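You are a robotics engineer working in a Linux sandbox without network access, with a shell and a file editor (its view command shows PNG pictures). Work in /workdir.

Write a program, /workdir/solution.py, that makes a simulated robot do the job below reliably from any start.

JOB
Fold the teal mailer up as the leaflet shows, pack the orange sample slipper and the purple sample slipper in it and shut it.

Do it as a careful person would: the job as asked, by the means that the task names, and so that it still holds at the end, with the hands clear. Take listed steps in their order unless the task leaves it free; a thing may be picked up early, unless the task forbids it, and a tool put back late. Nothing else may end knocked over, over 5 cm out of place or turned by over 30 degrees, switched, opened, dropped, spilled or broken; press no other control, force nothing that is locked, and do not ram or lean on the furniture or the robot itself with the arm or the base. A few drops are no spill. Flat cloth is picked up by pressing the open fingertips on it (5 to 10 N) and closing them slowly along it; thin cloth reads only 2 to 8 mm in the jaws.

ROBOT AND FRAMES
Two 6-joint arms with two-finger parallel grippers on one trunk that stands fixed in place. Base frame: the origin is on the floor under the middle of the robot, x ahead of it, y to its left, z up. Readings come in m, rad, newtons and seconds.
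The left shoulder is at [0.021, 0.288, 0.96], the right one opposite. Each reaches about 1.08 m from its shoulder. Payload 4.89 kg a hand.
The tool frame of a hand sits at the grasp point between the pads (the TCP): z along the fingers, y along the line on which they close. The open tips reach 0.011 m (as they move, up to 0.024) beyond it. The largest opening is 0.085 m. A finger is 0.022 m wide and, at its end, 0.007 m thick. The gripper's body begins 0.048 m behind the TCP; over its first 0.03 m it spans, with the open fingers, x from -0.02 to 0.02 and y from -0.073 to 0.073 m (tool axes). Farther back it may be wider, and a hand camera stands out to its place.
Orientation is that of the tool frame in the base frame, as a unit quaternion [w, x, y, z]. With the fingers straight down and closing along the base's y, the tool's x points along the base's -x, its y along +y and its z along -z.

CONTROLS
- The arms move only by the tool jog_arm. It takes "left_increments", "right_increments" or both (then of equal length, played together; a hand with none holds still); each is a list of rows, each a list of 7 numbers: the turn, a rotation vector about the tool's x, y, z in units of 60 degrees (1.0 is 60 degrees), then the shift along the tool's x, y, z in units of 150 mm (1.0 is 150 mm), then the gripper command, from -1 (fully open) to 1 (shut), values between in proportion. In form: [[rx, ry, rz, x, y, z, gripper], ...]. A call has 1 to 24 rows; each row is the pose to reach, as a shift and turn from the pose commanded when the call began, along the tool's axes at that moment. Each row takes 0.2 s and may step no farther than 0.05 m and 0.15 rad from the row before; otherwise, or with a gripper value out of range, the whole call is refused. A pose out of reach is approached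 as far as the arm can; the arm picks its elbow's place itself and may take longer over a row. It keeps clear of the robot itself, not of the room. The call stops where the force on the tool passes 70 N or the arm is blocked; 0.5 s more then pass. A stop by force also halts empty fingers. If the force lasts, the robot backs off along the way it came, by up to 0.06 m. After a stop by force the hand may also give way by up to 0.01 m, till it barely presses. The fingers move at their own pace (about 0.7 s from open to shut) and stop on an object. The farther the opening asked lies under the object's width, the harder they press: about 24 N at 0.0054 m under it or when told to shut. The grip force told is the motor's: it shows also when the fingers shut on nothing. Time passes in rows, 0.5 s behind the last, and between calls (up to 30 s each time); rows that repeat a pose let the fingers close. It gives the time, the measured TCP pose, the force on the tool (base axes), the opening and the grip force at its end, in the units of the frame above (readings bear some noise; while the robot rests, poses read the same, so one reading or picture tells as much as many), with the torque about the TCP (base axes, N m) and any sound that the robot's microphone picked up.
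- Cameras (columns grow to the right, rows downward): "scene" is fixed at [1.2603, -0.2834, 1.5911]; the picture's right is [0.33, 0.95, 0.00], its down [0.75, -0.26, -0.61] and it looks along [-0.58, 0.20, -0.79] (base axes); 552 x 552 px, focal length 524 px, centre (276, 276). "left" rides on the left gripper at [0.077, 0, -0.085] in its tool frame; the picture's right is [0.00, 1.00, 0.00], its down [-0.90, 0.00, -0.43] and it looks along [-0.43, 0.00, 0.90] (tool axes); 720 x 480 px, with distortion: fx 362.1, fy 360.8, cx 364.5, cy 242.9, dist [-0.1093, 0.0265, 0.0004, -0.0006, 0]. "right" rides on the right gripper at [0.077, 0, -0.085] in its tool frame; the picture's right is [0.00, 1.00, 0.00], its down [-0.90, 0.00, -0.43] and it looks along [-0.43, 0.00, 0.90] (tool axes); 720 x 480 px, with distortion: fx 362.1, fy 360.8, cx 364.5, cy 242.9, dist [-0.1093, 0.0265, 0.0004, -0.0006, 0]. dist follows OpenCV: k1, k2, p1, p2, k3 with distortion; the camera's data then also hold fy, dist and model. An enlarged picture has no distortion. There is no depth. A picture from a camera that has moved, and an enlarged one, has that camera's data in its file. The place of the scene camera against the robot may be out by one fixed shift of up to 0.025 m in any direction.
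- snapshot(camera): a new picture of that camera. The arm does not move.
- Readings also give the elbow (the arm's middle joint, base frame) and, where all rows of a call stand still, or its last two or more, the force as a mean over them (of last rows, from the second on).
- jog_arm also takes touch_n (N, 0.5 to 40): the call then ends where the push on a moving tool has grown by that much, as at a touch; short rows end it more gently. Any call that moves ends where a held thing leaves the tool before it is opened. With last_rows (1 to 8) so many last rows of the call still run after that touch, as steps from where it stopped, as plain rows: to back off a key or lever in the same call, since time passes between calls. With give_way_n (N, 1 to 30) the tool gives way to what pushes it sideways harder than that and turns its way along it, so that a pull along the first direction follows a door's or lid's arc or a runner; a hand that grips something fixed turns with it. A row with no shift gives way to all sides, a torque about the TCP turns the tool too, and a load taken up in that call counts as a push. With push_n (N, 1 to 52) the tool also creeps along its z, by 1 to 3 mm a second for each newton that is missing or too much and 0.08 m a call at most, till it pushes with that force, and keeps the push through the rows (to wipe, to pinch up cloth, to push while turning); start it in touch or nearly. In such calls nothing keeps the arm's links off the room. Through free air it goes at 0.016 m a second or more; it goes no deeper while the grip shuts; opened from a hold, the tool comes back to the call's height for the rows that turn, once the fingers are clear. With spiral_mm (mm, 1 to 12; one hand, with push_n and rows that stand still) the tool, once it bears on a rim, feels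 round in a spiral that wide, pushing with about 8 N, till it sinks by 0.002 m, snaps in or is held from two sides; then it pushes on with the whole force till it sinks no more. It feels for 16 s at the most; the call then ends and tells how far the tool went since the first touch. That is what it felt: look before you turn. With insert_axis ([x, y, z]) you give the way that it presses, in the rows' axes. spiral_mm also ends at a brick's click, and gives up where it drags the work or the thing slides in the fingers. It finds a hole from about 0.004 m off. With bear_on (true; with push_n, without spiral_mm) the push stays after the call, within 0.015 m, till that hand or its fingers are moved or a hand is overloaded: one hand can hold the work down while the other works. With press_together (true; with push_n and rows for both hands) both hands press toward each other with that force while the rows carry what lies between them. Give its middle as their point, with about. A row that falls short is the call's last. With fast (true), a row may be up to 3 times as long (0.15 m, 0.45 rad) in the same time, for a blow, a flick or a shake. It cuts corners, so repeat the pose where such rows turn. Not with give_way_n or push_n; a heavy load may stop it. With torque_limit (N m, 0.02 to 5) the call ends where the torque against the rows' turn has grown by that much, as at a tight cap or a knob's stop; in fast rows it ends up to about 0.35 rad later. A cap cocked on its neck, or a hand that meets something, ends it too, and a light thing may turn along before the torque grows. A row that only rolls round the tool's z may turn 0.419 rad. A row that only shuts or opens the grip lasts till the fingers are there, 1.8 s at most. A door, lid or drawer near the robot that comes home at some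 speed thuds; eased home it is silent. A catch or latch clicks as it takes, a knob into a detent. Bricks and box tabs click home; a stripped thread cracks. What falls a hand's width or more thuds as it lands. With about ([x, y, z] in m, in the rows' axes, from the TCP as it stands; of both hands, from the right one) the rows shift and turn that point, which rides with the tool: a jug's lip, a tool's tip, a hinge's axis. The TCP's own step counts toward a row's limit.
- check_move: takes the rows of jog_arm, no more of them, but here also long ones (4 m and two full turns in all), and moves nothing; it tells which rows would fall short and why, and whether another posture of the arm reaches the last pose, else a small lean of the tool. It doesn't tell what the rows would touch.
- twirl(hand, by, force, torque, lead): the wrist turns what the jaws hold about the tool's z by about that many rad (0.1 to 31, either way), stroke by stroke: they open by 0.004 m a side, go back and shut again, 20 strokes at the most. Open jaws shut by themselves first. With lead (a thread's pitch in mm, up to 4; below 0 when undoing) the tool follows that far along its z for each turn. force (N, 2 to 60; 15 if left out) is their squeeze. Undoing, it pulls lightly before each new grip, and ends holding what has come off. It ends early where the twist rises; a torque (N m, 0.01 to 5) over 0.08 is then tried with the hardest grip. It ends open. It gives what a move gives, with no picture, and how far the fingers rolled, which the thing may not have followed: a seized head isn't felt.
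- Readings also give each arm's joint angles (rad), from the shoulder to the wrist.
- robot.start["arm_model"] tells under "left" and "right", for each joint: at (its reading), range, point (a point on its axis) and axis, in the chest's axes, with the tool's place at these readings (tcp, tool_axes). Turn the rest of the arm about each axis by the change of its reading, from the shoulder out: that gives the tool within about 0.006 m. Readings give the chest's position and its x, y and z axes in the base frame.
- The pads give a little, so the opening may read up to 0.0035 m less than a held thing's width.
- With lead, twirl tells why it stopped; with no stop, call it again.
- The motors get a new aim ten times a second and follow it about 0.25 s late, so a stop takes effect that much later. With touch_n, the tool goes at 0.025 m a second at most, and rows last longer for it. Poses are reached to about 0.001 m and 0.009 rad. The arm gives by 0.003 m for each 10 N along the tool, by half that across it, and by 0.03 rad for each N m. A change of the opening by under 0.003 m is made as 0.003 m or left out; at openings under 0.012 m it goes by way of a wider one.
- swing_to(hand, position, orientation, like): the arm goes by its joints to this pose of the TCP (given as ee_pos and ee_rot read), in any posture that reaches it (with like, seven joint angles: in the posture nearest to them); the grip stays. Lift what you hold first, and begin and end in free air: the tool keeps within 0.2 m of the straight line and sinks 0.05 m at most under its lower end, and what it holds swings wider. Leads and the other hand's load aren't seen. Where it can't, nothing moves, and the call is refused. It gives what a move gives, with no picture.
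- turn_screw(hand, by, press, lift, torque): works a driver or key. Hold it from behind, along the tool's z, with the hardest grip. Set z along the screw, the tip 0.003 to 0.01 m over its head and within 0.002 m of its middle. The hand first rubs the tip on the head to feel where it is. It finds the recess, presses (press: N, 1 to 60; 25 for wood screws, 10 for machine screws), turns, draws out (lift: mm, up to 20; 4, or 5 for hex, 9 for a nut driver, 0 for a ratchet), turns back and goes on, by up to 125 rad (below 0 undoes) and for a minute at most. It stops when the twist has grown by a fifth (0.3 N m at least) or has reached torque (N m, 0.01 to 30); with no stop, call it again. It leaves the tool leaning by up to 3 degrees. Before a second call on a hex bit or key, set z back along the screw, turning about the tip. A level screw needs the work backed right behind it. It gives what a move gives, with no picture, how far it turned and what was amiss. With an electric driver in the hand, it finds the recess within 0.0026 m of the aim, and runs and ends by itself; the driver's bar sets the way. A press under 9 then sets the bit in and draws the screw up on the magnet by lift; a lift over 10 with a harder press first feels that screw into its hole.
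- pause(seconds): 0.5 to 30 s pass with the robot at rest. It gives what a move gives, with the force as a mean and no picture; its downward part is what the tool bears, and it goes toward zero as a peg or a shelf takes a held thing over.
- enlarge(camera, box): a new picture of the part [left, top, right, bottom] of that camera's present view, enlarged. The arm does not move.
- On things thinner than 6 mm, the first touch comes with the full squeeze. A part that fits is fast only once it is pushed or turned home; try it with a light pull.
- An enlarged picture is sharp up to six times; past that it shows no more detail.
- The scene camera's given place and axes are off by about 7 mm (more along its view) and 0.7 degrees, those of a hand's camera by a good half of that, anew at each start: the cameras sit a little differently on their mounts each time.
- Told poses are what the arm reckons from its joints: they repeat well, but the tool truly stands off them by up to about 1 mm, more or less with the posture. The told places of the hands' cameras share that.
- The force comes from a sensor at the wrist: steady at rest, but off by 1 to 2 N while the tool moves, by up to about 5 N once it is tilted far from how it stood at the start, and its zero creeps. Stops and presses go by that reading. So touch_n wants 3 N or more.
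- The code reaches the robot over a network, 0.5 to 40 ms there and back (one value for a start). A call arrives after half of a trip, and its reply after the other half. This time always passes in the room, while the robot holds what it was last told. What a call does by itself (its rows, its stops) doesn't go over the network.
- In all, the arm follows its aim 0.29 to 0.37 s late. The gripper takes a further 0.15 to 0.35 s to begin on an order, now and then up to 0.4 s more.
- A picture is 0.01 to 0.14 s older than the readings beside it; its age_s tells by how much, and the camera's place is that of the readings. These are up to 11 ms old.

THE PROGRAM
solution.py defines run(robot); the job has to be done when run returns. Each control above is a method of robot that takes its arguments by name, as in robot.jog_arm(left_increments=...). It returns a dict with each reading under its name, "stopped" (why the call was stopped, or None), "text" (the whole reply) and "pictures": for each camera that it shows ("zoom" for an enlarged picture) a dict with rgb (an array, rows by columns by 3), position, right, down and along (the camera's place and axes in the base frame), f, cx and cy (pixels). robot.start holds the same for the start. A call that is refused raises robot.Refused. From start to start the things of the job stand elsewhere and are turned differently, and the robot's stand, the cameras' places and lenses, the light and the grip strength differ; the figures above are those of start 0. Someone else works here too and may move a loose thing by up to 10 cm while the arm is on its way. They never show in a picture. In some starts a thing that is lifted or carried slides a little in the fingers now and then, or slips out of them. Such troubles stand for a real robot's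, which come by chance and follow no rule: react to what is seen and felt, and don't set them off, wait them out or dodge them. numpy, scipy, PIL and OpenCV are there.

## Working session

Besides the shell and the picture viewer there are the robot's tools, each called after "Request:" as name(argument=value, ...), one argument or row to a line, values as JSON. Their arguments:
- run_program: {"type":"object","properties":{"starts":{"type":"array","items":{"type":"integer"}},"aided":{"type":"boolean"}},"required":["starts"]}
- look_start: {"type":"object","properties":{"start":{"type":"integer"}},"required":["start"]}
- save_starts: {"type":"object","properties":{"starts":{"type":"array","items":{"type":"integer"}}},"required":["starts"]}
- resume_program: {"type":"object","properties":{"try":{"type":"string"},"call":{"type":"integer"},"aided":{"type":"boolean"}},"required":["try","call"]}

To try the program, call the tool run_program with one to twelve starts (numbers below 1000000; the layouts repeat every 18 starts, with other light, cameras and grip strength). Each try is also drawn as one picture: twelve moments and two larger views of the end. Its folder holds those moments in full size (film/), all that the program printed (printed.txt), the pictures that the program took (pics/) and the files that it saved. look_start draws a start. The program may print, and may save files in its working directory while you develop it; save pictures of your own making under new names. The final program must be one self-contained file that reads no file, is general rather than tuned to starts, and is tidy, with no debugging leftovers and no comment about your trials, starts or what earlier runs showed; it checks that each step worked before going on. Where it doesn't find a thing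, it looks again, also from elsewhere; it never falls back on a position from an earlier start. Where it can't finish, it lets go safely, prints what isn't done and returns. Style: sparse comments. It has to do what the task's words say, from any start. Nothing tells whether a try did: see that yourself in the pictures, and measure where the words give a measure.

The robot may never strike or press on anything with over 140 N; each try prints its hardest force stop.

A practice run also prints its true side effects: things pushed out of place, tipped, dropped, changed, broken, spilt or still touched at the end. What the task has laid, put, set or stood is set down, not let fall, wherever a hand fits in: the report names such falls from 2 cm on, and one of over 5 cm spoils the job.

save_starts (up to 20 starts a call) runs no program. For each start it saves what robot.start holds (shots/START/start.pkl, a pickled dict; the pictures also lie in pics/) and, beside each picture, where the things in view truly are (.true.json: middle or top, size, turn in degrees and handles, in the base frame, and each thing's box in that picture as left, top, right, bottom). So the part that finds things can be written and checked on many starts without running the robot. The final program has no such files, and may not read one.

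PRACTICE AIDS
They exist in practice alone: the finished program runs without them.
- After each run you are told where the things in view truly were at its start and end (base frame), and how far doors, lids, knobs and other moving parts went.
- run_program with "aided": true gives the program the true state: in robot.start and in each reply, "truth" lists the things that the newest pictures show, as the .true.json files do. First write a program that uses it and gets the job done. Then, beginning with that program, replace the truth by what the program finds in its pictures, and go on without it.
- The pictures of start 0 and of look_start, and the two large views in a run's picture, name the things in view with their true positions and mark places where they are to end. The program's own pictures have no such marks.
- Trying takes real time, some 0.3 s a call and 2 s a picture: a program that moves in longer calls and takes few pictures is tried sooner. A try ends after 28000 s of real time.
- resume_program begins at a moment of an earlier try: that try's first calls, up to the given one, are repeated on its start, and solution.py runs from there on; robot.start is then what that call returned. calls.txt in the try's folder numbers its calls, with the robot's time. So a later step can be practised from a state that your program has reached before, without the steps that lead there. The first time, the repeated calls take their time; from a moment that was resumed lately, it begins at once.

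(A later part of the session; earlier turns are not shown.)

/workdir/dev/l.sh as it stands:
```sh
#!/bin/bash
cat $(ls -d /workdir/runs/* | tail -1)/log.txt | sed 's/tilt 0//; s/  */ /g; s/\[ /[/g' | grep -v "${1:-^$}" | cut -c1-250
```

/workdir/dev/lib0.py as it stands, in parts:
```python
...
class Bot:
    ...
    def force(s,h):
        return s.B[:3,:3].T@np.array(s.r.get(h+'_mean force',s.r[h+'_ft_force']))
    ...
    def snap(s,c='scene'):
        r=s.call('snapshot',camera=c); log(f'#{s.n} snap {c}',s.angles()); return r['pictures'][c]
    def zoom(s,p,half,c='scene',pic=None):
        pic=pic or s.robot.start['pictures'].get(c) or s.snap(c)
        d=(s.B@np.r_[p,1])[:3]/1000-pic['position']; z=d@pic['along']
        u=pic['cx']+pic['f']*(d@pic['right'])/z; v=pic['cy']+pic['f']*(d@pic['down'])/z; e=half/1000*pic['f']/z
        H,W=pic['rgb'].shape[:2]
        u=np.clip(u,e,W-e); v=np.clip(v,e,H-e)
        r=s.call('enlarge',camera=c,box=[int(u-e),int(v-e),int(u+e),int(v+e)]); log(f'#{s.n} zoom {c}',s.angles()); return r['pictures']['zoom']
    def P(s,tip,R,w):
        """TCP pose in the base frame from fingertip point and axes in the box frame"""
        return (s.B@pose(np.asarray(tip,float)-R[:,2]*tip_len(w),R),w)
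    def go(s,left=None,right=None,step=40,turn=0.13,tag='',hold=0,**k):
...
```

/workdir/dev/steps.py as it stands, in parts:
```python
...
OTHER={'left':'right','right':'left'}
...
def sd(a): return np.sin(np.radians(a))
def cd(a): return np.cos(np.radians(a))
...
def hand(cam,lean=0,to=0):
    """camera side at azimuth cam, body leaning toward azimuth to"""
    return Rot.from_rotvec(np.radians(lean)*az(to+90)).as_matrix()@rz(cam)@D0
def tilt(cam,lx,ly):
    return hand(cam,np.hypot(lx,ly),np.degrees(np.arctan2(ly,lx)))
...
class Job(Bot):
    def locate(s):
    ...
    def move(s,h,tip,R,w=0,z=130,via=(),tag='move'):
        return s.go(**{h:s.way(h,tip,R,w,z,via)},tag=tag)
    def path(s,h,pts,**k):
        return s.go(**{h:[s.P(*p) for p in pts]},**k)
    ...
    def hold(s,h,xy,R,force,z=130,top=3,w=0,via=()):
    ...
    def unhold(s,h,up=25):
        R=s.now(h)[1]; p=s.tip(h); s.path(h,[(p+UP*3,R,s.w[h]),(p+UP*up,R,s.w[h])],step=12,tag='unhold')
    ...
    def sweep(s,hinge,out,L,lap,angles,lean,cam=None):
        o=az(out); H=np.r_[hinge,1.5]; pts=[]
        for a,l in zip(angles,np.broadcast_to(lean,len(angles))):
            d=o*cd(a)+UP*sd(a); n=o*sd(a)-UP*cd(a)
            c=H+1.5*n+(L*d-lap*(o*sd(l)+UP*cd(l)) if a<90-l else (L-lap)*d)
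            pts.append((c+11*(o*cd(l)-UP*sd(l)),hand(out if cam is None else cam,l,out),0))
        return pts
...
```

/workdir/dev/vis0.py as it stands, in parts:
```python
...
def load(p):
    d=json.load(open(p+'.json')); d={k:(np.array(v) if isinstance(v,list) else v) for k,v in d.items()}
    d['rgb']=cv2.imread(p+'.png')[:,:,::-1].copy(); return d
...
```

```bash
cd /workdir
cat >> dev/steps.py <<'EOF'
    def overfold(s,h,sy,top=185):
        A=np.r_[np.arange(55,151,5.),np.arange(155,top+1,5.)]
        pts=s.sweep((0,sy*67.6),180-90*sy,64.7,14,A,np.interp(A,[65,125],[46,15]) if sy>0 else np.interp(A,[65,125],[20,10]),cam=180-90*sy)
        if sy<0: pts=[(p+[30,0,0],R,w) for p,R,w in pts]
        s.move(h,pts[0][0]+[0,sy*40,0],pts[0][1],z=130)
        s.path(h,pts[:20],step=15,hold=1,tag='push')
        for i in range(20,len(pts)):
            s.path(h,[pts[i]],step=4,tag=f'over {A[i]}')
            if s.force(h)[2]>40: break
        s.path(h,pts[:i][::-1]+[(pts[0][0]+[0,sy*40,60],pts[0][1],0)],step=20,tag='back')
EOF
cat > solution.py <<'EOF'
import sys; sys.path.insert(0,'/workdir/dev')
from steps import *
def run(robot):
    b=Job(robot); b.snap(); b.locate()
    b.move('right',[150,-150,150],hand(270),z=200)
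    b.hold('left',(-160,-10),hand(180,20,180),30,z=300)
    b.overfold('right',-1); b.snap()
    b.unhold('left',60); b.move('left',[-200,150,200],hand(180))
    b.hold('right',(160,-15),hand(0,30,0),30)
    b.overfold('left',1); b.unhold('right',130); b.zoom([0,0,50],220)
EOF
```

```text
(no output)
```

Request:
resume_program(
  try="021_start4",
  call=80,
  aided=true,
)

```text
start 4: the program ran to its end; ended at 242 s after 36 calls; force stops 0; side effects: none; picture: runs/027_start4/film.png
truly, at the start (base frame, m): teal mailer middle [0.698, 0.018, 0.741], turned -5.0 degrees; orange sample slipper middle [0.366, -0.021, 0.761], turned -50.0 degrees; teal mailer inside top [0.698, 0.022, 0.743], turned -5.0 degrees; purple sample slipper middle [0.955, 0.184, 0.761], turned -9.0 degrees; teal mailer left lid wing middle [0.6, 0.226, 0.741], turned to 0.0 degrees (shut 90.0, open 0.0); teal mailer lid middle [0.713, 0.215, 0.741], turned to -0.0 degrees (shut 90.0, open 0.0); teal mailer left back ear middle [0.578, 0.126, 0.741], turned to 0.0 degrees (shut 90.0, open 0.0); teal mailer tuck flap middle [0.721, 0.31, 0.741], turned to -0.0 degrees (shut 90.0, open 0.0); teal mailer back wall middle [0.706, 0.117, 0.741], turned to -0.0 degrees (shut 90.0, open 0.0); mailer leaflet middle [0.656, 0.509, 0.873], turned 12.0 degrees; teal mailer left front ear middle [0.562, -0.071, 0.741], turned to -0.0 degrees (shut 90.0, open 0.0); teal mailer right lid wing middle [0.827, 0.208, 0.741], turned to 0.0 degrees (shut 90.0, open 0.0); teal mailer left outer wall middle [0.565, 0.028, 0.741], turned to 0.0 degrees (shut 90.0, open 0.0); teal mailer left wall top middle [0.529, 0.031, 0.741], turned to 0.0 degrees (shut 90.0, open 0.0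); teal mailer front wall middle [0.69, -0.082, 0.741], turned to 0.0 degrees (shut 90.0, open 0.0); teal mailer left inner wall middle [0.494, 0.034, 0.741], turned to 0.0 degrees (shut 90.0, open 0.0)
truly, at the end (base frame, m): teal mailer middle [0.571, 0.07, 0.742], turned -65.0 degrees; orange sample slipper middle [0.366, -0.021, 0.761], turned -50.0 degrees; teal mailer inside top [0.575, 0.072, 0.743], turned -65.0 degrees; purple sample slipper middle [0.955, 0.184, 0.761], turned -9.0 degrees; teal mailer right lid wing middle [0.667, -0.011, 0.873], turned to 0.0 degrees (shut 90.0, open 0.0); teal mailer lid middle [0.618, 0.092, 0.872], turned to -0.9 degrees (shut 90.0, open 0.0); teal mailer back wall middle [0.629, 0.097, 0.774], turned to 97.3 degrees (shut 90.0, open 0.0); teal mailer right front ear middle [0.541, -0.078, 0.77], turned to -41.2 degrees (shut 90.0, open 0.0); teal mailer right wall top middle [0.644, -0.083, 0.742], turned to -0.1 degrees (shut 90.0, open 0.0); teal mailer right inner wall middle [0.659, -0.115, 0.742], turned to 0.3 degrees (shut 90.0, open 0.0); teal mailer left lid wing middle [0.57, 0.195, 0.873], turned to 0.0 degrees (shut 90.0, open 0.0); teal mailer right outer wall middle [0.629, -0.051, 0.742], turned to 0.0 degrees (shut 90.0, open 0.0); teal mailer right back ear middle [0.698, -0.004, 0.775], turned to -40.0 degrees (shut 90.0, open 0.0); teal mailer left back ear middle [0.595, 0.215, 0.775], turned to -40.0 degrees (shut 90.0, open 0.0); teal mailer tuck flap middle [0.608, 0.087, 0.966], turned to 1.3 degrees (shut 90.0, open 0.0); teal mailer front wall middle [0.507, 0.039, 0.773], turned to 82.9 degrees (shut 90.0, open 0.0)
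truly, parts that move: teal mailer left lid wing turns from 90 (shut) to 0 (open) degrees: 0 at the start, 0 to 0.1 on the way, 0 at the end; teal mailer lid turns from 90 (shut) to 0 (open) degrees: -0 at the start, -13.5 to 0.6 on the way, -0.9 at the end; teal mailer left back ear turns from 90 (shut) to 0 (open) degrees: 0 at the start, -78.8 to 0 on the way, -40 at the end; teal mailer tuck flap turns from 90 (shut) to 0 (open) degrees: -0 at the start, -0 to 1.4 on the way, 1.3 at the end; teal mailer back wall turns from 90 (shut) to 0 (open) degrees: -0 at the start, -0 to 162.9 on the way, 97.3 at the end; teal mailer left front ear turns from 90 (shut) to 0 (open) degrees: -0 at the start, -78.8 to -0 on the way, -41.2 at the end; teal mailer right lid wing turns from 90 (shut) to 0 (open) degrees: 0 at the start, 0 to 0.1 on the way, 0 at the end; teal mailer left outer wall turns from 90 (shut) to 0 (open) degrees: 0 at the start, 0 to 0.1 on the way, 0 at the end
```

```bash
cd /workdir; dev/l.sh ' hold \| end \|bite'
```

```text
#1 snap scene F=79 B=78 lfe=-17 rfe=-17 rbe=-13 Lid=1 Tk=1 | box [571. 70. 741.] yaw -65.0 
located [571. 69.6] -64.9
#2 t=170 move L[-146.6 -79.8 201.5] f[-0.4 -1.4 -1.1] w0 R[150.1 -149.3 150.4] f[0.4 0.2 -0.4] w0 F=79 lfe=-17 rfe=-17 Lid=1 Tk=1 | box [-0.4 0.2 1. ] yaw -65.0 
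#3 t=175 move L[-159.7 -10.4 13.7] f[1. -0.6 -0.6] w0 R[150.2 -149.3 150.6] f[0.4 -0.2 0.3] w0 F=79 B=78 lfe=-17 rfe=-17 lbe=-13 Lid=1 | box [-0.4 0.2 1. ] yaw -65.0 
#6 t=179 move L[-159.7 -10. 5.6] f[0.6 -0.7 32. ] w0 R[30.2 -152.4 37.1] f[0.7 0.4 0.4] w0 F=79 B=78 lfe=-17 rfe=-17 lbe=-13 Lid=1 | box [-0.4 0.2 2. ] yaw -65.0 
#7 t=185 push L[-159.7 -10.1 5.6] f[0.7 -0.2 31.1] w0 R[30. -37.1 29. ] f[1.8 -6.1 6.4] w0 F=146 B=78 lfe=-21 rfe=-21 lbe=-13 rbe=-13 | box [-0.4 0.2 1. ] yaw -65.0 
#8 t=186 over 155.0 L[-159.7 -10. 5.6] f[0.8 0.2 31.5] w0 R[29.8 -35.3 27.2] f[1.6 -8.9 10.9] w0 F=148 B=78 lfe=-27 rfe=-27 lbe=-13 rbe=-13 | box [-0.4 0.2 1. ] yaw -65.0 
#9 t=187 over 160.0 L[-159.7 -10. 5.6] f[1. 0.7 31.1] w0 R[29.9 -33.9 25.2] f[2.2 -10.3 16.4] w0 F=150 B=78 lfe=-34 rfe=-34 lbe=-13 rbe=-13 | box [-0.4 0.2 1. ] yaw -65.0 
#10 t=188 over 165.0 L[-159.7 -10. 5.6] f[0.4 0.8 31. ] w0 R[29.8 -32.3 23. ] f[2.6 -12.4 19.7] w0 F=153 B=78 lfe=-43 rfe=-43 lbe=-13 rbe=-13 | box [0.1 1.1 1. ] yaw -65.0 
#11 t=189 over 170.0 L[-159.7 -10. 5.6] f[0.7 0.6 31.3] w0 R[29.8 -30.6 19.6] f[0.9 -9. 20.4] w0 F=157 B=78 lfe=-57 rfe=-57 lbe=-13 rbe=-13 | box [0.1 1.1 1. ] yaw -65.0 
#12 t=190 over 175.0 L[-159.8 -10. 5.6] f[0.4 0.9 30.7] w0 R[29.7 -28.9 15.7] f[0.6 -8.4 21.6] w0 F=162 B=78 lfe=-74 rfe=-74 lbe=-13 rbe=-13 | box [0.1 1.1 1. ] yaw -65.0 
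#13 t=191 over 180.0 L[-159.7 -10. 5.6] f[1. 1.3 30.4] w0 R[29.7 -28.4 14.7] f[0.7 -11.4 29. ] w0 F=163 B=78 lfe=-78 rfe=-78 lbe=-13 rbe=-13 | box [0.1 1.1 1. ] yaw -65.0 
#14 t=192 over 185.0 L[-159.7 -10. 5.6] f[0.6 1.6 30.1] w0 R[29.7 -28.2 14. ] f[3.1 -12.9 38.7] w0 F=164 B=78 lfe=-79 rfe=-79 lbe=-13 rbe=-13 | box [0.1 1.1 1. ] yaw -65.0 
#15 t=199 back L[-159.7 -9.9 5.6] f[0.2 -0.3 31.9] w0 R[30.1 -102.2 42.2] f[0.1 0. -0.2] w0 F=95 B=78 lfe=-41 rfe=-41 lbe=-13 | box [0.1 1.1 2. ] yaw -65.0 
#16 t=201 back L[-159.7 -9.9 5.6] f[0.3 0.1 31.4] w0 R[30.6 -152.2 96.4] f[0.2 0.6 -0.7] w0 F=95 B=78 lfe=-41 rfe=-41 lbe=-13 Lid=1 | box [0.1 1.1 2. ] yaw -65.0 
#17 snap scene F=95 B=78 lfe=-41 rfe=-41 lbe=-13 Lid=1 | box [0.1 1.1 2. ] yaw -65.0 
#18 t=203 unhold L[-159.8 -10.9 64.9] f[0.2 -0.8 -0.7] w0 R[30.6 -151.8 96. ] f[0. 0.3 -0.6] w0 F=95 B=78 lfe=-41 rfe=-41 lbe=-13 Lid=1 | box [0.1 1.1 1. ] yaw -65.0 
#19 t=206 move L[-200.7 150.2 199.2] f[-0.2 -1. -0.4] w0 R[30.6 -151.8 96. ] f[-0.1 0.3 -0.8] w0 F=95 B=78 lfe=-41 rfe=-41 lbe=-13 Lid=1 Tk=1 | box [0.1 1.1 1. ] yaw -65.0 
#20 t=211 move L[-200.7 150.2 199.2] f[0.3 -0. 0. ] w0 R[159.9 -14.7 16.2] f[-0. -0.3 -0.1] w0 F=95 B=78 rfe=-41 lbe=-13 rbe=-13 Lid=1 Tk=1 | box [0.1 1.1 1. ] yaw -65.0 
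#23 t=218 move L[0. 145.3 33.6] f[0.4 3. -1.4] w0 R[159.7 -14.9 7.8] f[-0.5 -1.8 31.5] w0 F=95 B=78 rfe=-41 lbe=-13 rbe=-13 Lid=1 Tk=1 | box [0.1 1.1 2. ] yaw -65.0 
#24 t=223 push L[-0.3 37.7 29.2] f[-1.6 6. 7.3] w0 R[159.7 -14.9 7.8] f[-0.8 -1. 30.7] w0 F=95 B=144 rfe=-41 lbe=-18 rbe=-18 Lid=1 | box [0.1 1.1 2. ] yaw -65.0 
#25 t=224 over 155.0 L[-0.2 36.2 27.3] f[-2.1 7.8 10.3] w0 R[159.7 -14.9 7.8] f[-0.8 -1.3 30.8] w0 F=95 B=147 rfe=-41 lbe=-24 rbe=-24 Lid=1 | box [0.1 1.1 1. ] yaw -65.0 
#26 t=225 over 160.0 L[-0.2 35.3 25.7] f[-3. 7.8 15.8] w0 R[159.7 -14.9 7.8] f[-0.5 -1.1 30.9] w0 F=95 B=149 rfe=-41 lbe=-30 rbe=-30 Lid=1 | box [0.1 1.1 1. ] yaw -65.0 
#27 t=226 over 165.0 L[-0.3 34. 23.9] f[-3.7 6.9 22.4] w0 R[159.7 -14.9 7.8] f[-0.3 -0.9 30.1] w0 F=95 B=151 rfe=-41 lbe=-36 rbe=-36 Lid=1 | box [0.1 1.1 1. ] yaw -65.0 
#28 t=228 over 170.0 L[0. 32.8 21.3] f[-4.8 6. 26.7] w0 R[159.7 -14.9 7.8] f[-0.1 -0.6 30. ] w0 F=95 B=154 rfe=-41 lbe=-47 rbe=-47 Lid=-3 | box [0.1 1.1 1. ] yaw -65.0 
#29 t=229 over 175.0 L[-0.2 30.7 17.3] f[-5. 4.8 28.3] w0 R[159.7 -14.9 7.8] f[-0.5 -0.1 30.1] w0 F=95 B=159 rfe=-41 lbe=-64 rbe=-64 Lid=-12 | box [0.1 1.1 1. ] yaw -65.0 
#30 t=230 over 180.0 L[0.1 29.8 14.6] f[-5.4 2.2 33.7] w0 R[159.7 -14.9 7.8] f[-0. 0.1 29.6] w0 F=83 B=162 rfe=-41 lbe=-76 rbe=-76 Lid=-13 | box [0.1 1.1 1. ] yaw -65.0 
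#31 t=231 over 185.0 L[-0. 29.5 14.1] f[-9.1 -0.7 44.3] w0 R[159.7 -14.8 7.8] f[0.1 0.9 28.6] w0 F=83 B=163 rfe=-41 lbe=-79 rbe=-79 Lid=-14 | box [0.1 1.1 1. ] yaw -65.0 
#32 t=237 back L[-0.1 98. 38.1] f[0.8 2.6 -1.8] w0 R[159.7 -14.9 7.8] f[-0.3 -1.5 31.4] w0 F=83 B=97 rfe=-41 lbe=-40 rbe=-40 Lid=-1 | box [0.1 1.1 2. ] yaw -65.0 
#33 t=239 back L[-0.3 146.1 93.4] f[1.3 2.9 -1. ] w0 R[159.8 -14.8 7.8] f[-0.8 -1.6 30.5] w0 F=83 B=97 rfe=-41 lbe=-40 rbe=-40 Lid=-1 Tk=1 | box [0.1 1.1 2. ] yaw -65.0 
#34 t=242 unhold L[-0.4 146.5 93. ] f[1. 3.1 -0.9] w0 R[159.3 -14.4 137.4] f[-0.3 -0.9 -0.9] w0 F=83 B=97 rfe=-41 lbe=-40 rbe=-40 Lid=-1 Tk=1 | box [-0.4 0.2 2. ] yaw -65.0 
#35 snap scene F=83 B=97 rfe=-41 lbe=-40 rbe=-40 Lid=-1 Tk=1 | box [-0.4 0.2 2. ] yaw -65.0 
#36 zoom scene F=83 B=97 rfe=-41 lbe=-40 rbe=-40 Lid=-1 Tk=1 | box [-0.4 0.2 2. ] yaw -65.0 
```

```bash
cd /workdir
cat >> dev/steps.py <<'EOF'
    def ear2(s,h,sx,sy,W=90,top=176):
        u=np.array([0,sy*cd(W),sd(W)]); n=np.array([0,-sy*sd(W),cd(W)]); X=np.array([sx,0,0.])
        H=np.array([sx*97.3,sy*67.6,1.5])+u*22; pts=[]
        for e in np.linspace(-65,top,22):
            I=lambda a,b: np.interp(e,a,b)
            R=tilt(270,sx*I([50,150],[40,8]),I([-40,10,60,150],[8,0,-12,-22])) if sy>0 else tilt(270,sx*I([60,160],[12,5]),I([60,160],[0,3]))
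            d=X*cd(e)+n*sd(e); o=X*sd(e)-n*cd(e); r=np.interp(e,[0,60],[50 if sy>0 else 47,45])
            p=H+d*r+o*(1.5+11*abs(o@R[:,0])+5*abs(o@R[:,1])); p[2]=max(p[2],14)
            pts.append((p,R,0))
        p0=pts[0][0]
        if sy>0: s.move(h,p0+[sx*20,15,0],pts[0][1],z=90,via=[[sx*220,0,130],[sx*220,130,100]])
        else: s.move(h,*pts[0][:2])
        s.path(h,pts,step=15,hold=2,tag='ear')
        s.path(h,pts[:-8:-1]+[(pts[-8][0]+[0,0,80],pts[-8][1],0)],step=20,tag='off')
    def ears2(s,sx):
        h='right' if sx>0 else 'left'; g=OTHER[h]; a=90+90*sx
        s.hold(g,(-35*sx,-10),hand(a,20,a),20)
        s.ear2(h,sx,-1); s.ear2(h,sx,1)
        s.move(h,[sx*200,-30,150],tilt(270,sx*15,0))
        s.unhold(g,130)
EOF
cat > solution.py <<'EOF'
import sys; sys.path.insert(0,'/workdir/dev')
from steps import *
def run(robot):
    b=Job(robot); b.snap(); b.locate()
    b.go(left=[b.P([-220,150,150],hand(130,20,150),0),b.P([-240,30,150],hand(180),0)]); b.move('left',[-200,-30,150],hand(180))
    b.move('right',[200,-30,150],hand(270))
    b.ears2(1); b.snap(); b.locate(); b.move('left',[-200,-30,150],hand(270)); b.ears2(-1); b.snap(); b.locate()
    b.zoom([0,0,50],220)
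EOF
```

```text
(no output)
```

Request:
resume_program(
  try="027_start4",
  call=116,
  aided=true,
)

```text
start 4: the program ran to its end; ended at 324 s after 36 calls; force stops 7, the hardest at 103 N; side effects: none; picture: runs/028_start4/film.png
truly, at the start (base frame, m): teal mailer middle [0.698, 0.018, 0.741], turned -5.0 degrees; orange sample slipper middle [0.366, -0.021, 0.761], turned -50.0 degrees; teal mailer inside top [0.698, 0.022, 0.743], turned -5.0 degrees; purple sample slipper middle [0.955, 0.184, 0.761], turned -9.0 degrees; teal mailer left lid wing middle [0.6, 0.226, 0.741], turned to 0.0 degrees (shut 90.0, open 0.0); teal mailer lid middle [0.713, 0.215, 0.741], turned to -0.0 degrees (shut 90.0, open 0.0); teal mailer left back ear middle [0.578, 0.126, 0.741], turned to 0.0 degrees (shut 90.0, open 0.0); teal mailer tuck flap middle [0.721, 0.31, 0.741], turned to -0.0 degrees (shut 90.0, open 0.0); teal mailer back wall middle [0.706, 0.117, 0.741], turned to -0.0 degrees (shut 90.0, open 0.0); mailer leaflet middle [0.656, 0.509, 0.873], turned 12.0 degrees; teal mailer left front ear middle [0.562, -0.071, 0.741], turned to -0.0 degrees (shut 90.0, open 0.0); teal mailer right lid wing middle [0.827, 0.208, 0.741], turned to 0.0 degrees (shut 90.0, open 0.0); teal mailer left outer wall middle [0.565, 0.028, 0.741], turned to 0.0 degrees (shut 90.0, open 0.0); teal mailer left wall top middle [0.529, 0.031, 0.741], turned to 0.0 degrees (shut 90.0, open 0.0); teal mailer front wall middle [0.69, -0.082, 0.741], turned to 0.0 degrees (shut 90.0, open 0.0); teal mailer left inner wall middle [0.494, 0.034, 0.741], turned to 0.0 degrees (shut 90.0, open 0.0)
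truly, at the end (base frame, m): teal mailer middle [0.46, 0.067, 0.741], turned -97.0 degrees; orange sample slipper middle [0.338, -0.029, 0.761], turned -25.0 degrees; teal mailer inside top [0.464, 0.066, 0.743], turned -97.0 degrees; purple sample slipper middle [0.955, 0.184, 0.761], turned -9.0 degrees; teal mailer lid middle [0.477, 0.065, 0.861], turned to 13.4 degrees (shut 90.0, open 0.0); teal mailer tuck flap middle [0.424, 0.072, 0.938], turned to 16.1 degrees (shut 90.0, open 0.0); teal mailer left lid wing middle [0.49, 0.178, 0.863], turned to -0.7 degrees (shut 90.0, open 0.0); teal mailer back wall middle [0.518, 0.06, 0.773], turned to 106.4 degrees (shut 90.0, open 0.0); teal mailer right lid wing middle [0.466, -0.048, 0.865], turned to -10.3 degrees (shut 90.0, open 0.0); teal mailer left back ear middle [0.55, 0.179, 0.776], turned to -34.4 degrees (shut 90.0, open 0.0); teal mailer left inner wall middle [0.486, 0.27, 0.742], turned to 0.1 degrees (shut 90.0, open 0.0); teal mailer left wall top middle [0.482, 0.235, 0.742], turned to -0.1 degrees (shut 90.0, open 0.0); teal mailer right back ear middle [0.523, -0.062, 0.777], turned to -42.4 degrees (shut 90.0, open 0.0); mailer leaflet middle [0.627, 0.562, 0.873], turned 7.0 degrees; teal mailer left outer wall middle [0.477, 0.199, 0.742], turned to 0.0 degrees (shut 90.0, open 0.0); teal mailer front wall middle [0.391, 0.076, 0.774], turned to 86.3 degrees (shut 90.0, open 0.0)
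truly, parts that move: teal mailer left lid wing turns from 90 (shut) to 0 (open) degrees: 0 at the start, -1.3 to 0.1 on the way, -0.7 at the end; teal mailer lid turns from 90 (shut) to 0 (open) degrees: -0 at the start, -21.6 to 21 on the way, 13.4 at the end; teal mailer left back ear turns from 90 (shut) to 0 (open) degrees: 0 at the start, -78.8 to 0 on the way, -34.4 at the end; teal mailer tuck flap turns from 90 (shut) to 0 (open) degrees: -0 at the start, -1.2 to 27.1 on the way, 16.1 at the end; teal mailer back wall turns from 90 (shut) to 0 (open) degrees: -0 at the start, -0 to 165.6 on the way, 106.4 at the end; teal mailer left front ear turns from 90 (shut) to 0 (open) degrees: -0 at the start, -78.8 to -0 on the way, -39.9 at the end; teal mailer right lid wing turns from 90 (shut) to 0 (open) degrees: 0 at the start, -19.3 to 1 on the way, -10.3 at the end; teal mailer left outer wall turns from 90 (shut) to 0 (open) degrees: 0 at the start, 0 to 3.4 on the way, 0 at the end
```

```bash
cd /workdir; dev/l.sh ' hold \| end \|bite'
```

```text
#1 snap scene F=83 B=97 rfe=-41 lbe=-40 rbe=-40 Lid=-1 Tk=1 | box [571. 70. 742.] yaw -65.0 
located [571.2 69.9] -64.5
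#2 t=246 L[-239.6 30.9 151.2] f[0. -0.7 -0.3] w0 R[159.6 -16. 137.2] f[-0.4 -0.6 -0.1] w0 rfe=-41 lbe=-40 rbe=-40 Lid=-1 Tk=1 | box [-0.1 -0.1 2. ] yaw -65.0 
#3 t=248 move L[-199.7 -29.3 150.9] f[-0.6 0.4 0.3] w0 R[159.6 -16. 137.1] f[-0.3 -0.5 -0.1] w0 lfe=-41 rfe=-41 rbe=-40 Lid=-1 | box [-0.1 -0.1 2. ] yaw -65.0 
#4 t=252 move L[-199.7 -29.2 150.9] f[-0.4 0.1 0. ] w0 R[200.2 -29.7 150.5] f[0.3 0.2 -0.8] w0 lfe=-41 rfe=-41 lbe=-40 rbe=-40 | box [-0.1 -0.1 2. ] yaw -65.0 
#5 t=255 move L[-35.1 -10.3 15.2] f[0.9 -0.9 -0.1] w0 R[200. -29.7 150.5] f[0.2 -0.2 -0.5] w0 F=83 B=96 lfe=-41 rfe=-41 lbe=-40 Lid=-1 | box [19.5 3.8 2. ] yaw -67.0 
#9 t=261 move L[-36.2 -10.4 5.8] f[2.2 -0.4 21.2] w0 R[107.6 -114.5 24.6] f[-0. -0.3 0. ] w0 F=83 B=96 lfe=-41 rfe=-41 lbe=-40 Lid=-1 | box [19.5 3.8 1. ] yaw -67.0 
#10 t=266 ear L[-36.6 -11.1 5.6] f[1. -2.1 21.3] w0 R[53.6 -49.9 25.2] f[2.9 4.7 0.8] w0 F=83 B=95 lfe=-42 rfe=172 lbe=-40 Lid=-1 | box [19.5 1.6 1. ] yaw -68.0 
#11 t=269 off L[-36.6 -11. 5.7] f[0.7 -1.9 20.6] w0 R[100.1 -22.4 104.3] f[-0. -0.3 -0.2] w0 F=83 B=95 lfe=-42 rfe=92 lbe=-40 rbe=-40 Lid=-1 | box [19.5 1.6 1. ] yaw -68.0 
#12 t=274 move L[-36.5 -11. 5.7] f[0.6 -2.2 21.3] w0 R[129.1 132.6 24.3] f[0.1 -0.7 0.4] w0 F=83 B=95 lfe=-42 lbe=-40 rbe=-40 Lid=-1 | box [19.5 1.6 1. ] yaw -68.0 
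#13 t=278 ear L[-46.8 -9.2 9.2] f[-3.1 1.5 2.5] w0 R[89.5 30.5 40. ] f[6.8 -2.5 0.9] w0 F=88 B=107 lfe=-42 rfe=92 lbe=-40 rbe=-1 lO=3 rO=-2 rT=1 Lid=3 lW=-1 rW=1 | box [2. -21.1 8. ] yaw -89.0 tilt 3 STOP in row 22 (right hand): the force on the tool
#14 t=282 off L[-46. -10. 8.4] f[1. -0.5 -0.1] w0 R[96.5 22.2 103.7] f[0.2 -0.3 -0.3] w0 F=88 B=98 lfe=-41 rfe=91 lbe=-40 rbe=-1 rT=1 Lid=2 lW=-1 rW=1 | box [-75.4 4.7 1. ] yaw -101.0 
#15 t=284 move L[-46. -10. 8.4] f[0.9 -0.1 0.1] w0 R[192.9 -33. 155.6] f[-0.4 -0.1 -0.5] w0 F=88 B=98 lfe=-41 rfe=91 lbe=-40 rbe=-1 rT=1 Lid=2 lW=-1 rW=1 | box [-75.4 4.7 1. ] yaw -101.0 
#16 t=287 unhold L[-59.2 -8.8 150.1] f[0.6 0.1 -0.7] w0 R[192.7 -32.8 155.5] f[-0.2 -0. -0.6] w0 F=88 B=97 lfe=-41 rfe=91 lbe=-40 rbe=-1 Lid=2 Tk=-1 lW=-1 rW=1 | box [-75.4 4.7 1. ] yaw -101.0 
#17 snap scene F=88 B=97 lfe=-41 rfe=91 lbe=-40 rbe=-1 Lid=2 Tk=-1 lW=-1 rW=1 | box [-75.4 4.7 1. ] yaw -101.0 
located [542.9 140.2] -100.8
#18 t=290 move L[-211.4 -39.5 155.8] f[0.7 -0.5 -0.5] w0 R[238.5 128.4 155.5] f[-0.6 -0.1 0. ] w0 lfe=-41 lbe=-40 rbe=-1 rT=1 Tk=-1 lW=-1 rW=1 | box [0.2 0.1 1. ] yaw -101.0 
#19 t=293 move L[-210.7 -40.2 156.4] f[-0.2 -0.7 -0.7] w0 R[29.6 1.9 36.3] f[2.7 11.2 61.1] w0 F=87 B=149 lfe=-41 rfe=91 rbe=-18 rT=1 Lid=-12 Tk=-1 lW=-1 rW=-11 | box [-26.6 -9.1 1. ] yaw -108.0 
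#25 t=303 move L[-117.4 -123. 87.9] f[-2.2 -2.9 6.9] w0 R[28.5 0.4 26.4] f[1.7 -1. 6.2] w0 F=82 B=159 lfe=-41 rfe=38 rbe=-74 rT=1 Lid=-7 Tk=27 lW=-1 rW=-15 | box [-26.4 -10.1 2. ] yaw -108.0 STOP in row 8 (left hand): the force on the tool passed its
#26 t=304 ear L[-119.3 -121.3 81.7] f[-1.6 -4.3 10.9] w0 R[28.9 7.8 36.6] f[0.7 0.3 4.4] w0 F=83 B=148 lfe=-43 rfe=48 rbe=-43 rT=1 Lid=12 Tk=23 lW=-1 rW=-15 | box [-26.8 -8.1 2. ] yaw -109.0 STOP in row 4 (left hand): the force on the tool passed its
#27 t=305 off L[-105.2 -99.1 78.6] f[1. -0.6 3.3] w0 R[32. 13. 41.1] f[-0.5 -0.6 0.8] w0 F=85 B=142 lfe=-40 rfe=59 rbe=-43 rO=1 rT=1 Lid=21 Tk=16 lW=-1 rW=-16 | box [-21.9 -7.2 5. ] yaw -113.0 tilt 3 STOP in row 4 (left hand): the force on the tool p
#28 t=310 move L[-129.9 132. 26.4] f[0. 2.5 -0.6] w0 R[32.7 13.5 42. ] f[0.4 0.4 0.7] w0 F=86 B=136 rfe=67 lbe=-44 rbe=-43 rT=1 Lid=14 rW=-10 | box [-23.6 -8.5 1. ] yaw -113.0 
 ['the left forearm leant on something, up to 7 N']
#29 t=315 ear L[-54.2 52.4 25.6] f[0.9 -0.6 1. ] w0 R[32.5 13.4 41.9] f[0.7 0.2 -0.1] w0 F=86 B=114 lfe=-40 lbe=-35 rbe=-42 Lid=13 Tk=16 lW=-1 rW=-10 | box [88.6 -63.5 1. ] yaw -100.0 
 ['the left forearm leant on something, up to 7 N']
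#30 t=316 ear L[-54.3 52.3 25.5] f[0.7 -0.7 0.7] w0 R[32.5 13.4 41.8] f[0.4 0.2 -0.2] w0 F=86 B=114 lfe=-40 lbe=-35 rbe=-42 Lid=13 Tk=16 lW=-1 rW=-10 | box [88.6 -63.5 1. ] yaw -100.0 
#31 t=319 off L[-100.7 20.9 105.2] f[1. 0.9 -1.2] w0 R[32.5 13.4 41.8] f[0.1 0.2 -0.4] w0 F=86 B=113 lfe=-40 lbe=-34 rbe=-42 Lid=13 Tk=16 lW=-1 rW=-10 | box [87.2 -66.8 1. ] yaw -97.0 
#32 t=321 move L[-201.7 -31.8 151.1] f[0.3 0.3 -0.8] w0 R[32.5 13.6 41.8] f[0.1 0.1 -0.2] w0 F=86 B=113 lfe=-40 lbe=-34 rbe=-42 Lid=13 Tk=16 lW=-1 rW=-10 | box [87.4 -67.8 1. ] yaw -97.0 
#33 t=324 unhold L[-201.7 -31.7 151. ] f[0.5 0.2 -0.8] w0 R[36.1 22.2 190.9] f[0.3 -0.4 -0.7] w0 F=86 B=106 lbe=-34 rbe=-42 Lid=13 Tk=16 lW=-1 rW=-10 | box [87.4 -67.8 1. ] yaw -97.0 
#34 snap scene F=86 B=106 lbe=-34 rbe=-42 Lid=13 Tk=16 lW=-1 rW=-10 | box [87.4 -67.8 1. ] yaw -97.0 
located [460.1 66.8] -97.3
#35 snap scene F=86 B=106 lbe=-34 rbe=-42 Lid=13 Tk=16 lW=-1 rW=-10 | box [-0.2 -0.1 1. ] yaw -97.0 
#36 zoom scene F=86 B=106 lbe=-34 rbe=-42 Lid=13 Tk=16 lW=-1 rW=-10 | box [-0.2 -0.1 1. ] yaw -97.0 
```

```bash
cd /workdir; cat > dev/lay.py <<'EOF'
import pickle,json,glob,numpy as np
np.set_printoptions(precision=0,suppress=True,linewidth=200)
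for i in range(18):
    T={}
    for f in glob.glob(f'/workdir/shots/{i}/pics/*.true.json'):
        d=json.load(open(f)); d=d if isinstance(d,list) else d.get('things',d)
        for t in d: T[t['name']]=t
    s=pickle.load(open(f'/workdir/shots/{i}/start.pkl','rb'))
    o=f'{i:2d} '
    for n in ('teal mailer','orange sample slipper','purple sample slipper','mailer leaflet'):
        t=T.get(n)
        o+=f"{n[:4]} {np.array(t['centre'])*1000} {t['yaw']:4.0f} | " if t else f'{n[:4]} none | '
    print(o,'cam',np.array(s['pictures']['scene']['position'])*1000, np.array(s['left_ee_pos'])*1000,np.array(s['right_ee_pos'])*1000)
print(list(T)); print(s['arm_model']); print(s.keys())
EOF
python dev/lay.py
```

```text
 0 teal [ 650. -100.  741.]  -15 | oran [401.  82. 761.]  -14 | purp [1005. -209.  761.]  -27 | mail [700. 367. 873.]   -6 |  cam [1260. -283. 1591.] [ 591.  121. 1061.] [ 591. -357. 1074.]
 1 teal [ 662. -501.  741.]  -53 | oran [ 421. -221.  761.]   97 | purp [ 932. -678.  761.]  154 | mail [ 909. -122.  873.]  -47 |  cam [ 124.  -68. 1478.] [555. -84. 994.] [ 467. -575. 1070.]
 2 teal [733.  81. 741.]   28 | oran [350.  30. 761.]   21 | purp [1052.  111.  761.]   29 | mail [745. 487. 873.]   -5 |  cam [ 169.  -40. 1643.] [ 674.  328. 1007.] [ 593. -194.  983.]
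 3 teal [785.   5. 741.]   67 | oran [351. -39. 761.]  -25 | purp [1021.   41.  761.] -147 | mail [714. 454. 873.]    2 |  cam [ 203. -371. 1541.] [ 639.  207. 1044.] [ 620. -300. 1063.]
 4 teal [698.  18. 741.]   -5 | oran [366. -21. 761.]  -50 | purp [955. 184. 761.]   -9 | mail [656. 509. 873.]   12 |  cam [1170.  -25. 1578.] [ 618.  237. 1039.] [ 539. -152. 1077.]
 5 teal [745.  20. 741.]  -24 | oran [413.   4. 761.]  -38 | purp [1035.   71.  761.] -174 | mail [748. 515. 873.]    0 |  cam [1451. -106. 1337.] [720. 285. 981.] [ 520. -208. 1080.]
 6 teal [ 746. -161.  741.]  -43 | oran [459. 104. 761.]  -86 | purp [1091. -156.  761.]   99 | mail [975. 240. 873.]  -38 |  cam [ 936. -632. 1534.] [ 626.  215. 1053.] [ 556. -309.  992.]
 7 teal [805.   7. 741.]   46 | oran [405.  52. 761.] -176 | purp [1013.  -65.  761.]  -48 | mail [680. 409. 873.]   -8 |  cam [1128. -469. 1485.] [ 634.  298. 1039.] [ 604. -270. 1029.]
 8 teal [ 709. -325.  741.]  -44 | oran [427. -60. 761.]  153 | purp [ 908. -556.  761.]  -43 | mail [959.  76. 873.]  -47 |  cam [ 790. -811. 1615.] [621. -57. 979.] [ 547. -586.  994.]
 9 teal [831. 201. 741.]   61 | oran [461. 150. 761.]  -39 | purp [1103.  227.  761.]   -4 | mail [779. 593. 873.]    0 |  cam [1257.  -76. 1551.] [ 513.  446. 1002.] [ 666. -158.  979.]
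10 teal [ 674. -111.  741.]  -89 | oran [340.  62. 761.]    6 | purp [ 900. -351.  761.] -177 | mail [949. 212. 873.]  -33 |  cam [1019. -638. 1549.] [704. 210. 980.] [ 462. -378. 1072.]
11 teal [716. -53. 741.]    5 | oran [396. 114. 761.]  -58 | purp [952. 162. 761.]  -20 | mail [709. 436. 873.]    4 |  cam [1323. -166. 1378.] [ 597.  230. 1080.] [ 554. -238.  987.]
12 teal [749.  92. 741.]   41 | oran [415. -26. 761.]  172 | purp [982.   7. 761.]  149 | mail [707. 479. 873.]   -6 |  cam [1458. -604. 1656.] [ 614.  318. 1032.] [ 590. -264. 1051.]
13 teal [779.  25. 741.]   13 | oran [400.  -7. 761.] -103 | purp [1065.  185.  761.]   26 | mail [713. 483. 873.]   -1 |  cam [1357. -225. 1469.] [ 614.  319. 1017.] [ 629. -185. 1011.]
14 teal [732. 121. 741.]   14 | oran [388. 255. 761.]   83 | purp [1028.  281.  761.]   -6 | mail [715. 627. 873.]    3 |  cam [1212.  114. 1560.] [672. 421. 993.] [ 549. -116. 1055.]
15 teal [729. 195. 741.]   35 | oran [405. 159. 761.]  123 | purp [1037.  318.  761.]  -74 | mail [652. 613. 873.]    4 |  cam [1617. -362. 1500.] [ 516.  512. 1029.] [ 559.  -24. 1005.]
16 teal [693. -48. 741.]   56 | oran [363.  27. 761.] -125 | purp [947. -30. 761.]  -10 | mail [765. 386. 873.]   -3 |  cam [1334. -100. 1369.] [ 654.  204. 1044.] [ 589. -301. 1067.]
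17 teal [802.  -6. 741.]   41 | oran [399. -10. 761.] -145 | purp [1039.  -30.  761.]   -7 | mail [719. 472. 873.]    1 |  cam [1714. -400. 2144.] [ 533.  175. 1049.] [ 528. -188. 1054.]
['teal mailer', 'orange sample slipper', 'teal mailer inside', 'purple sample slipper', 'teal mailer tuck flap', 'teal mailer left lid wing', 'teal mailer left inner wall', 'teal mailer lid', 'teal mailer left wall top', 'teal mailer left outer wall', 'teal mailer left back ear', 'teal mailer right lid wing', 'teal mailer back wall', 'teal mailer left front ear', 'mailer leaflet', 'teal mailer right back ear']
{'left': {'at': [0.22393, 0.08046, 0.0, 1.72875, 1.81008, 1.57045, 0.2234], 'range': [[-2.96706, 2.96706], [-1.65806, 1.95477], [0.0, 0.0], [0.03491, 2.86234], [-1.15192, 4.76475], [-2.96706, 2.96706], [-3.05433, 3.05433]], 'point': [[0.06, 0.42, 0.0], [0.0294, 0.2854, 0.0], [0.0294, 0.2854, 0.0], [0.0918, 0.4056, 0.4236], [0.4632, 0.321, 0.331], [0.435, 0.1972, 0.331], [0.5325, 0.1749, 0.2311]], 'axis': [[0.0, 0.0, -1.0], [0.2221, 0.975, 0.0], [0.0, 0.0, 0.0], [0.2221, 0.975, 0.0], [-0.2221, -0.975, 0.0], [0.975, -0.2221, 0.0008], [-0.0007, 0.0005, 1.0]], 'slides': [False, False, False, False, False, False, False], 'tcp': [0.5326, 0.1748, 0.089], 'tool_axes': [[-1.0, 0.0006, -0.0007], [0.0006, 1.0, -0.0005], [0.0007, -0.0005, -1.0]]}, 'right': {'at': [0.20054, 0.05411, 0.0, 1.74428, 1.79856, 1.57045, 0.20071], 'range': [[-2.96706, 2.96706], [-1.65806, 1.95477], [0.0, 0.0], [0.03491, 2.86234], [-1.15192, 4.76475], [-2.96706, 2.96706], [-3.05433, 3.05433]], 'point': [[0.06, -0.42, 0.0], [0.0325, -0.2848, 0.0], [0.0325, -0.2848, 0.0], [0.0811, -0.4086, 0.4244], [0.4554, -0.3325, 0.3359], [0.4301, -0.208, 0.3359], [0.5281, -0.1881, 0.2359]], 'axis': [[0.0, 0.0, 1.0], [-0.1992, 0.98, 0.0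], [0.0, 0.0, 0.0], [-0.1992, 0.98, 0.0], [0.1992, -0.98, 0.0], [-0.98, -0.1992, -0.0002], [0.0002, 0.0004, -1.0]], 'slides': [False, False, False, False, False, False, False], 'tcp': [0.5281, -0.188, 0.0939], 'tool_axes': [[-1.0, 0.0001, -0.0002], [0.0001, 1.0, 0.0004], [0.0002, 0.0004, -1.0]]}}
dict_keys(['stopped', 'text', 't', 'left_ee_pos', 'left_ee_rot', 'left_ft_force', 'left_torque', 'left_width', 'left_grasp_force', 'left_joint angles', 'left_elbow', 'right_ee_pos', 'right_ee_rot', 'right_ft_force', 'right_torque', 'right_width', 'right_grasp_force', 'right_joint angles', 'right_elbow', 'chest position', 'chest axes', 'pictures', 'arm_model'])
```

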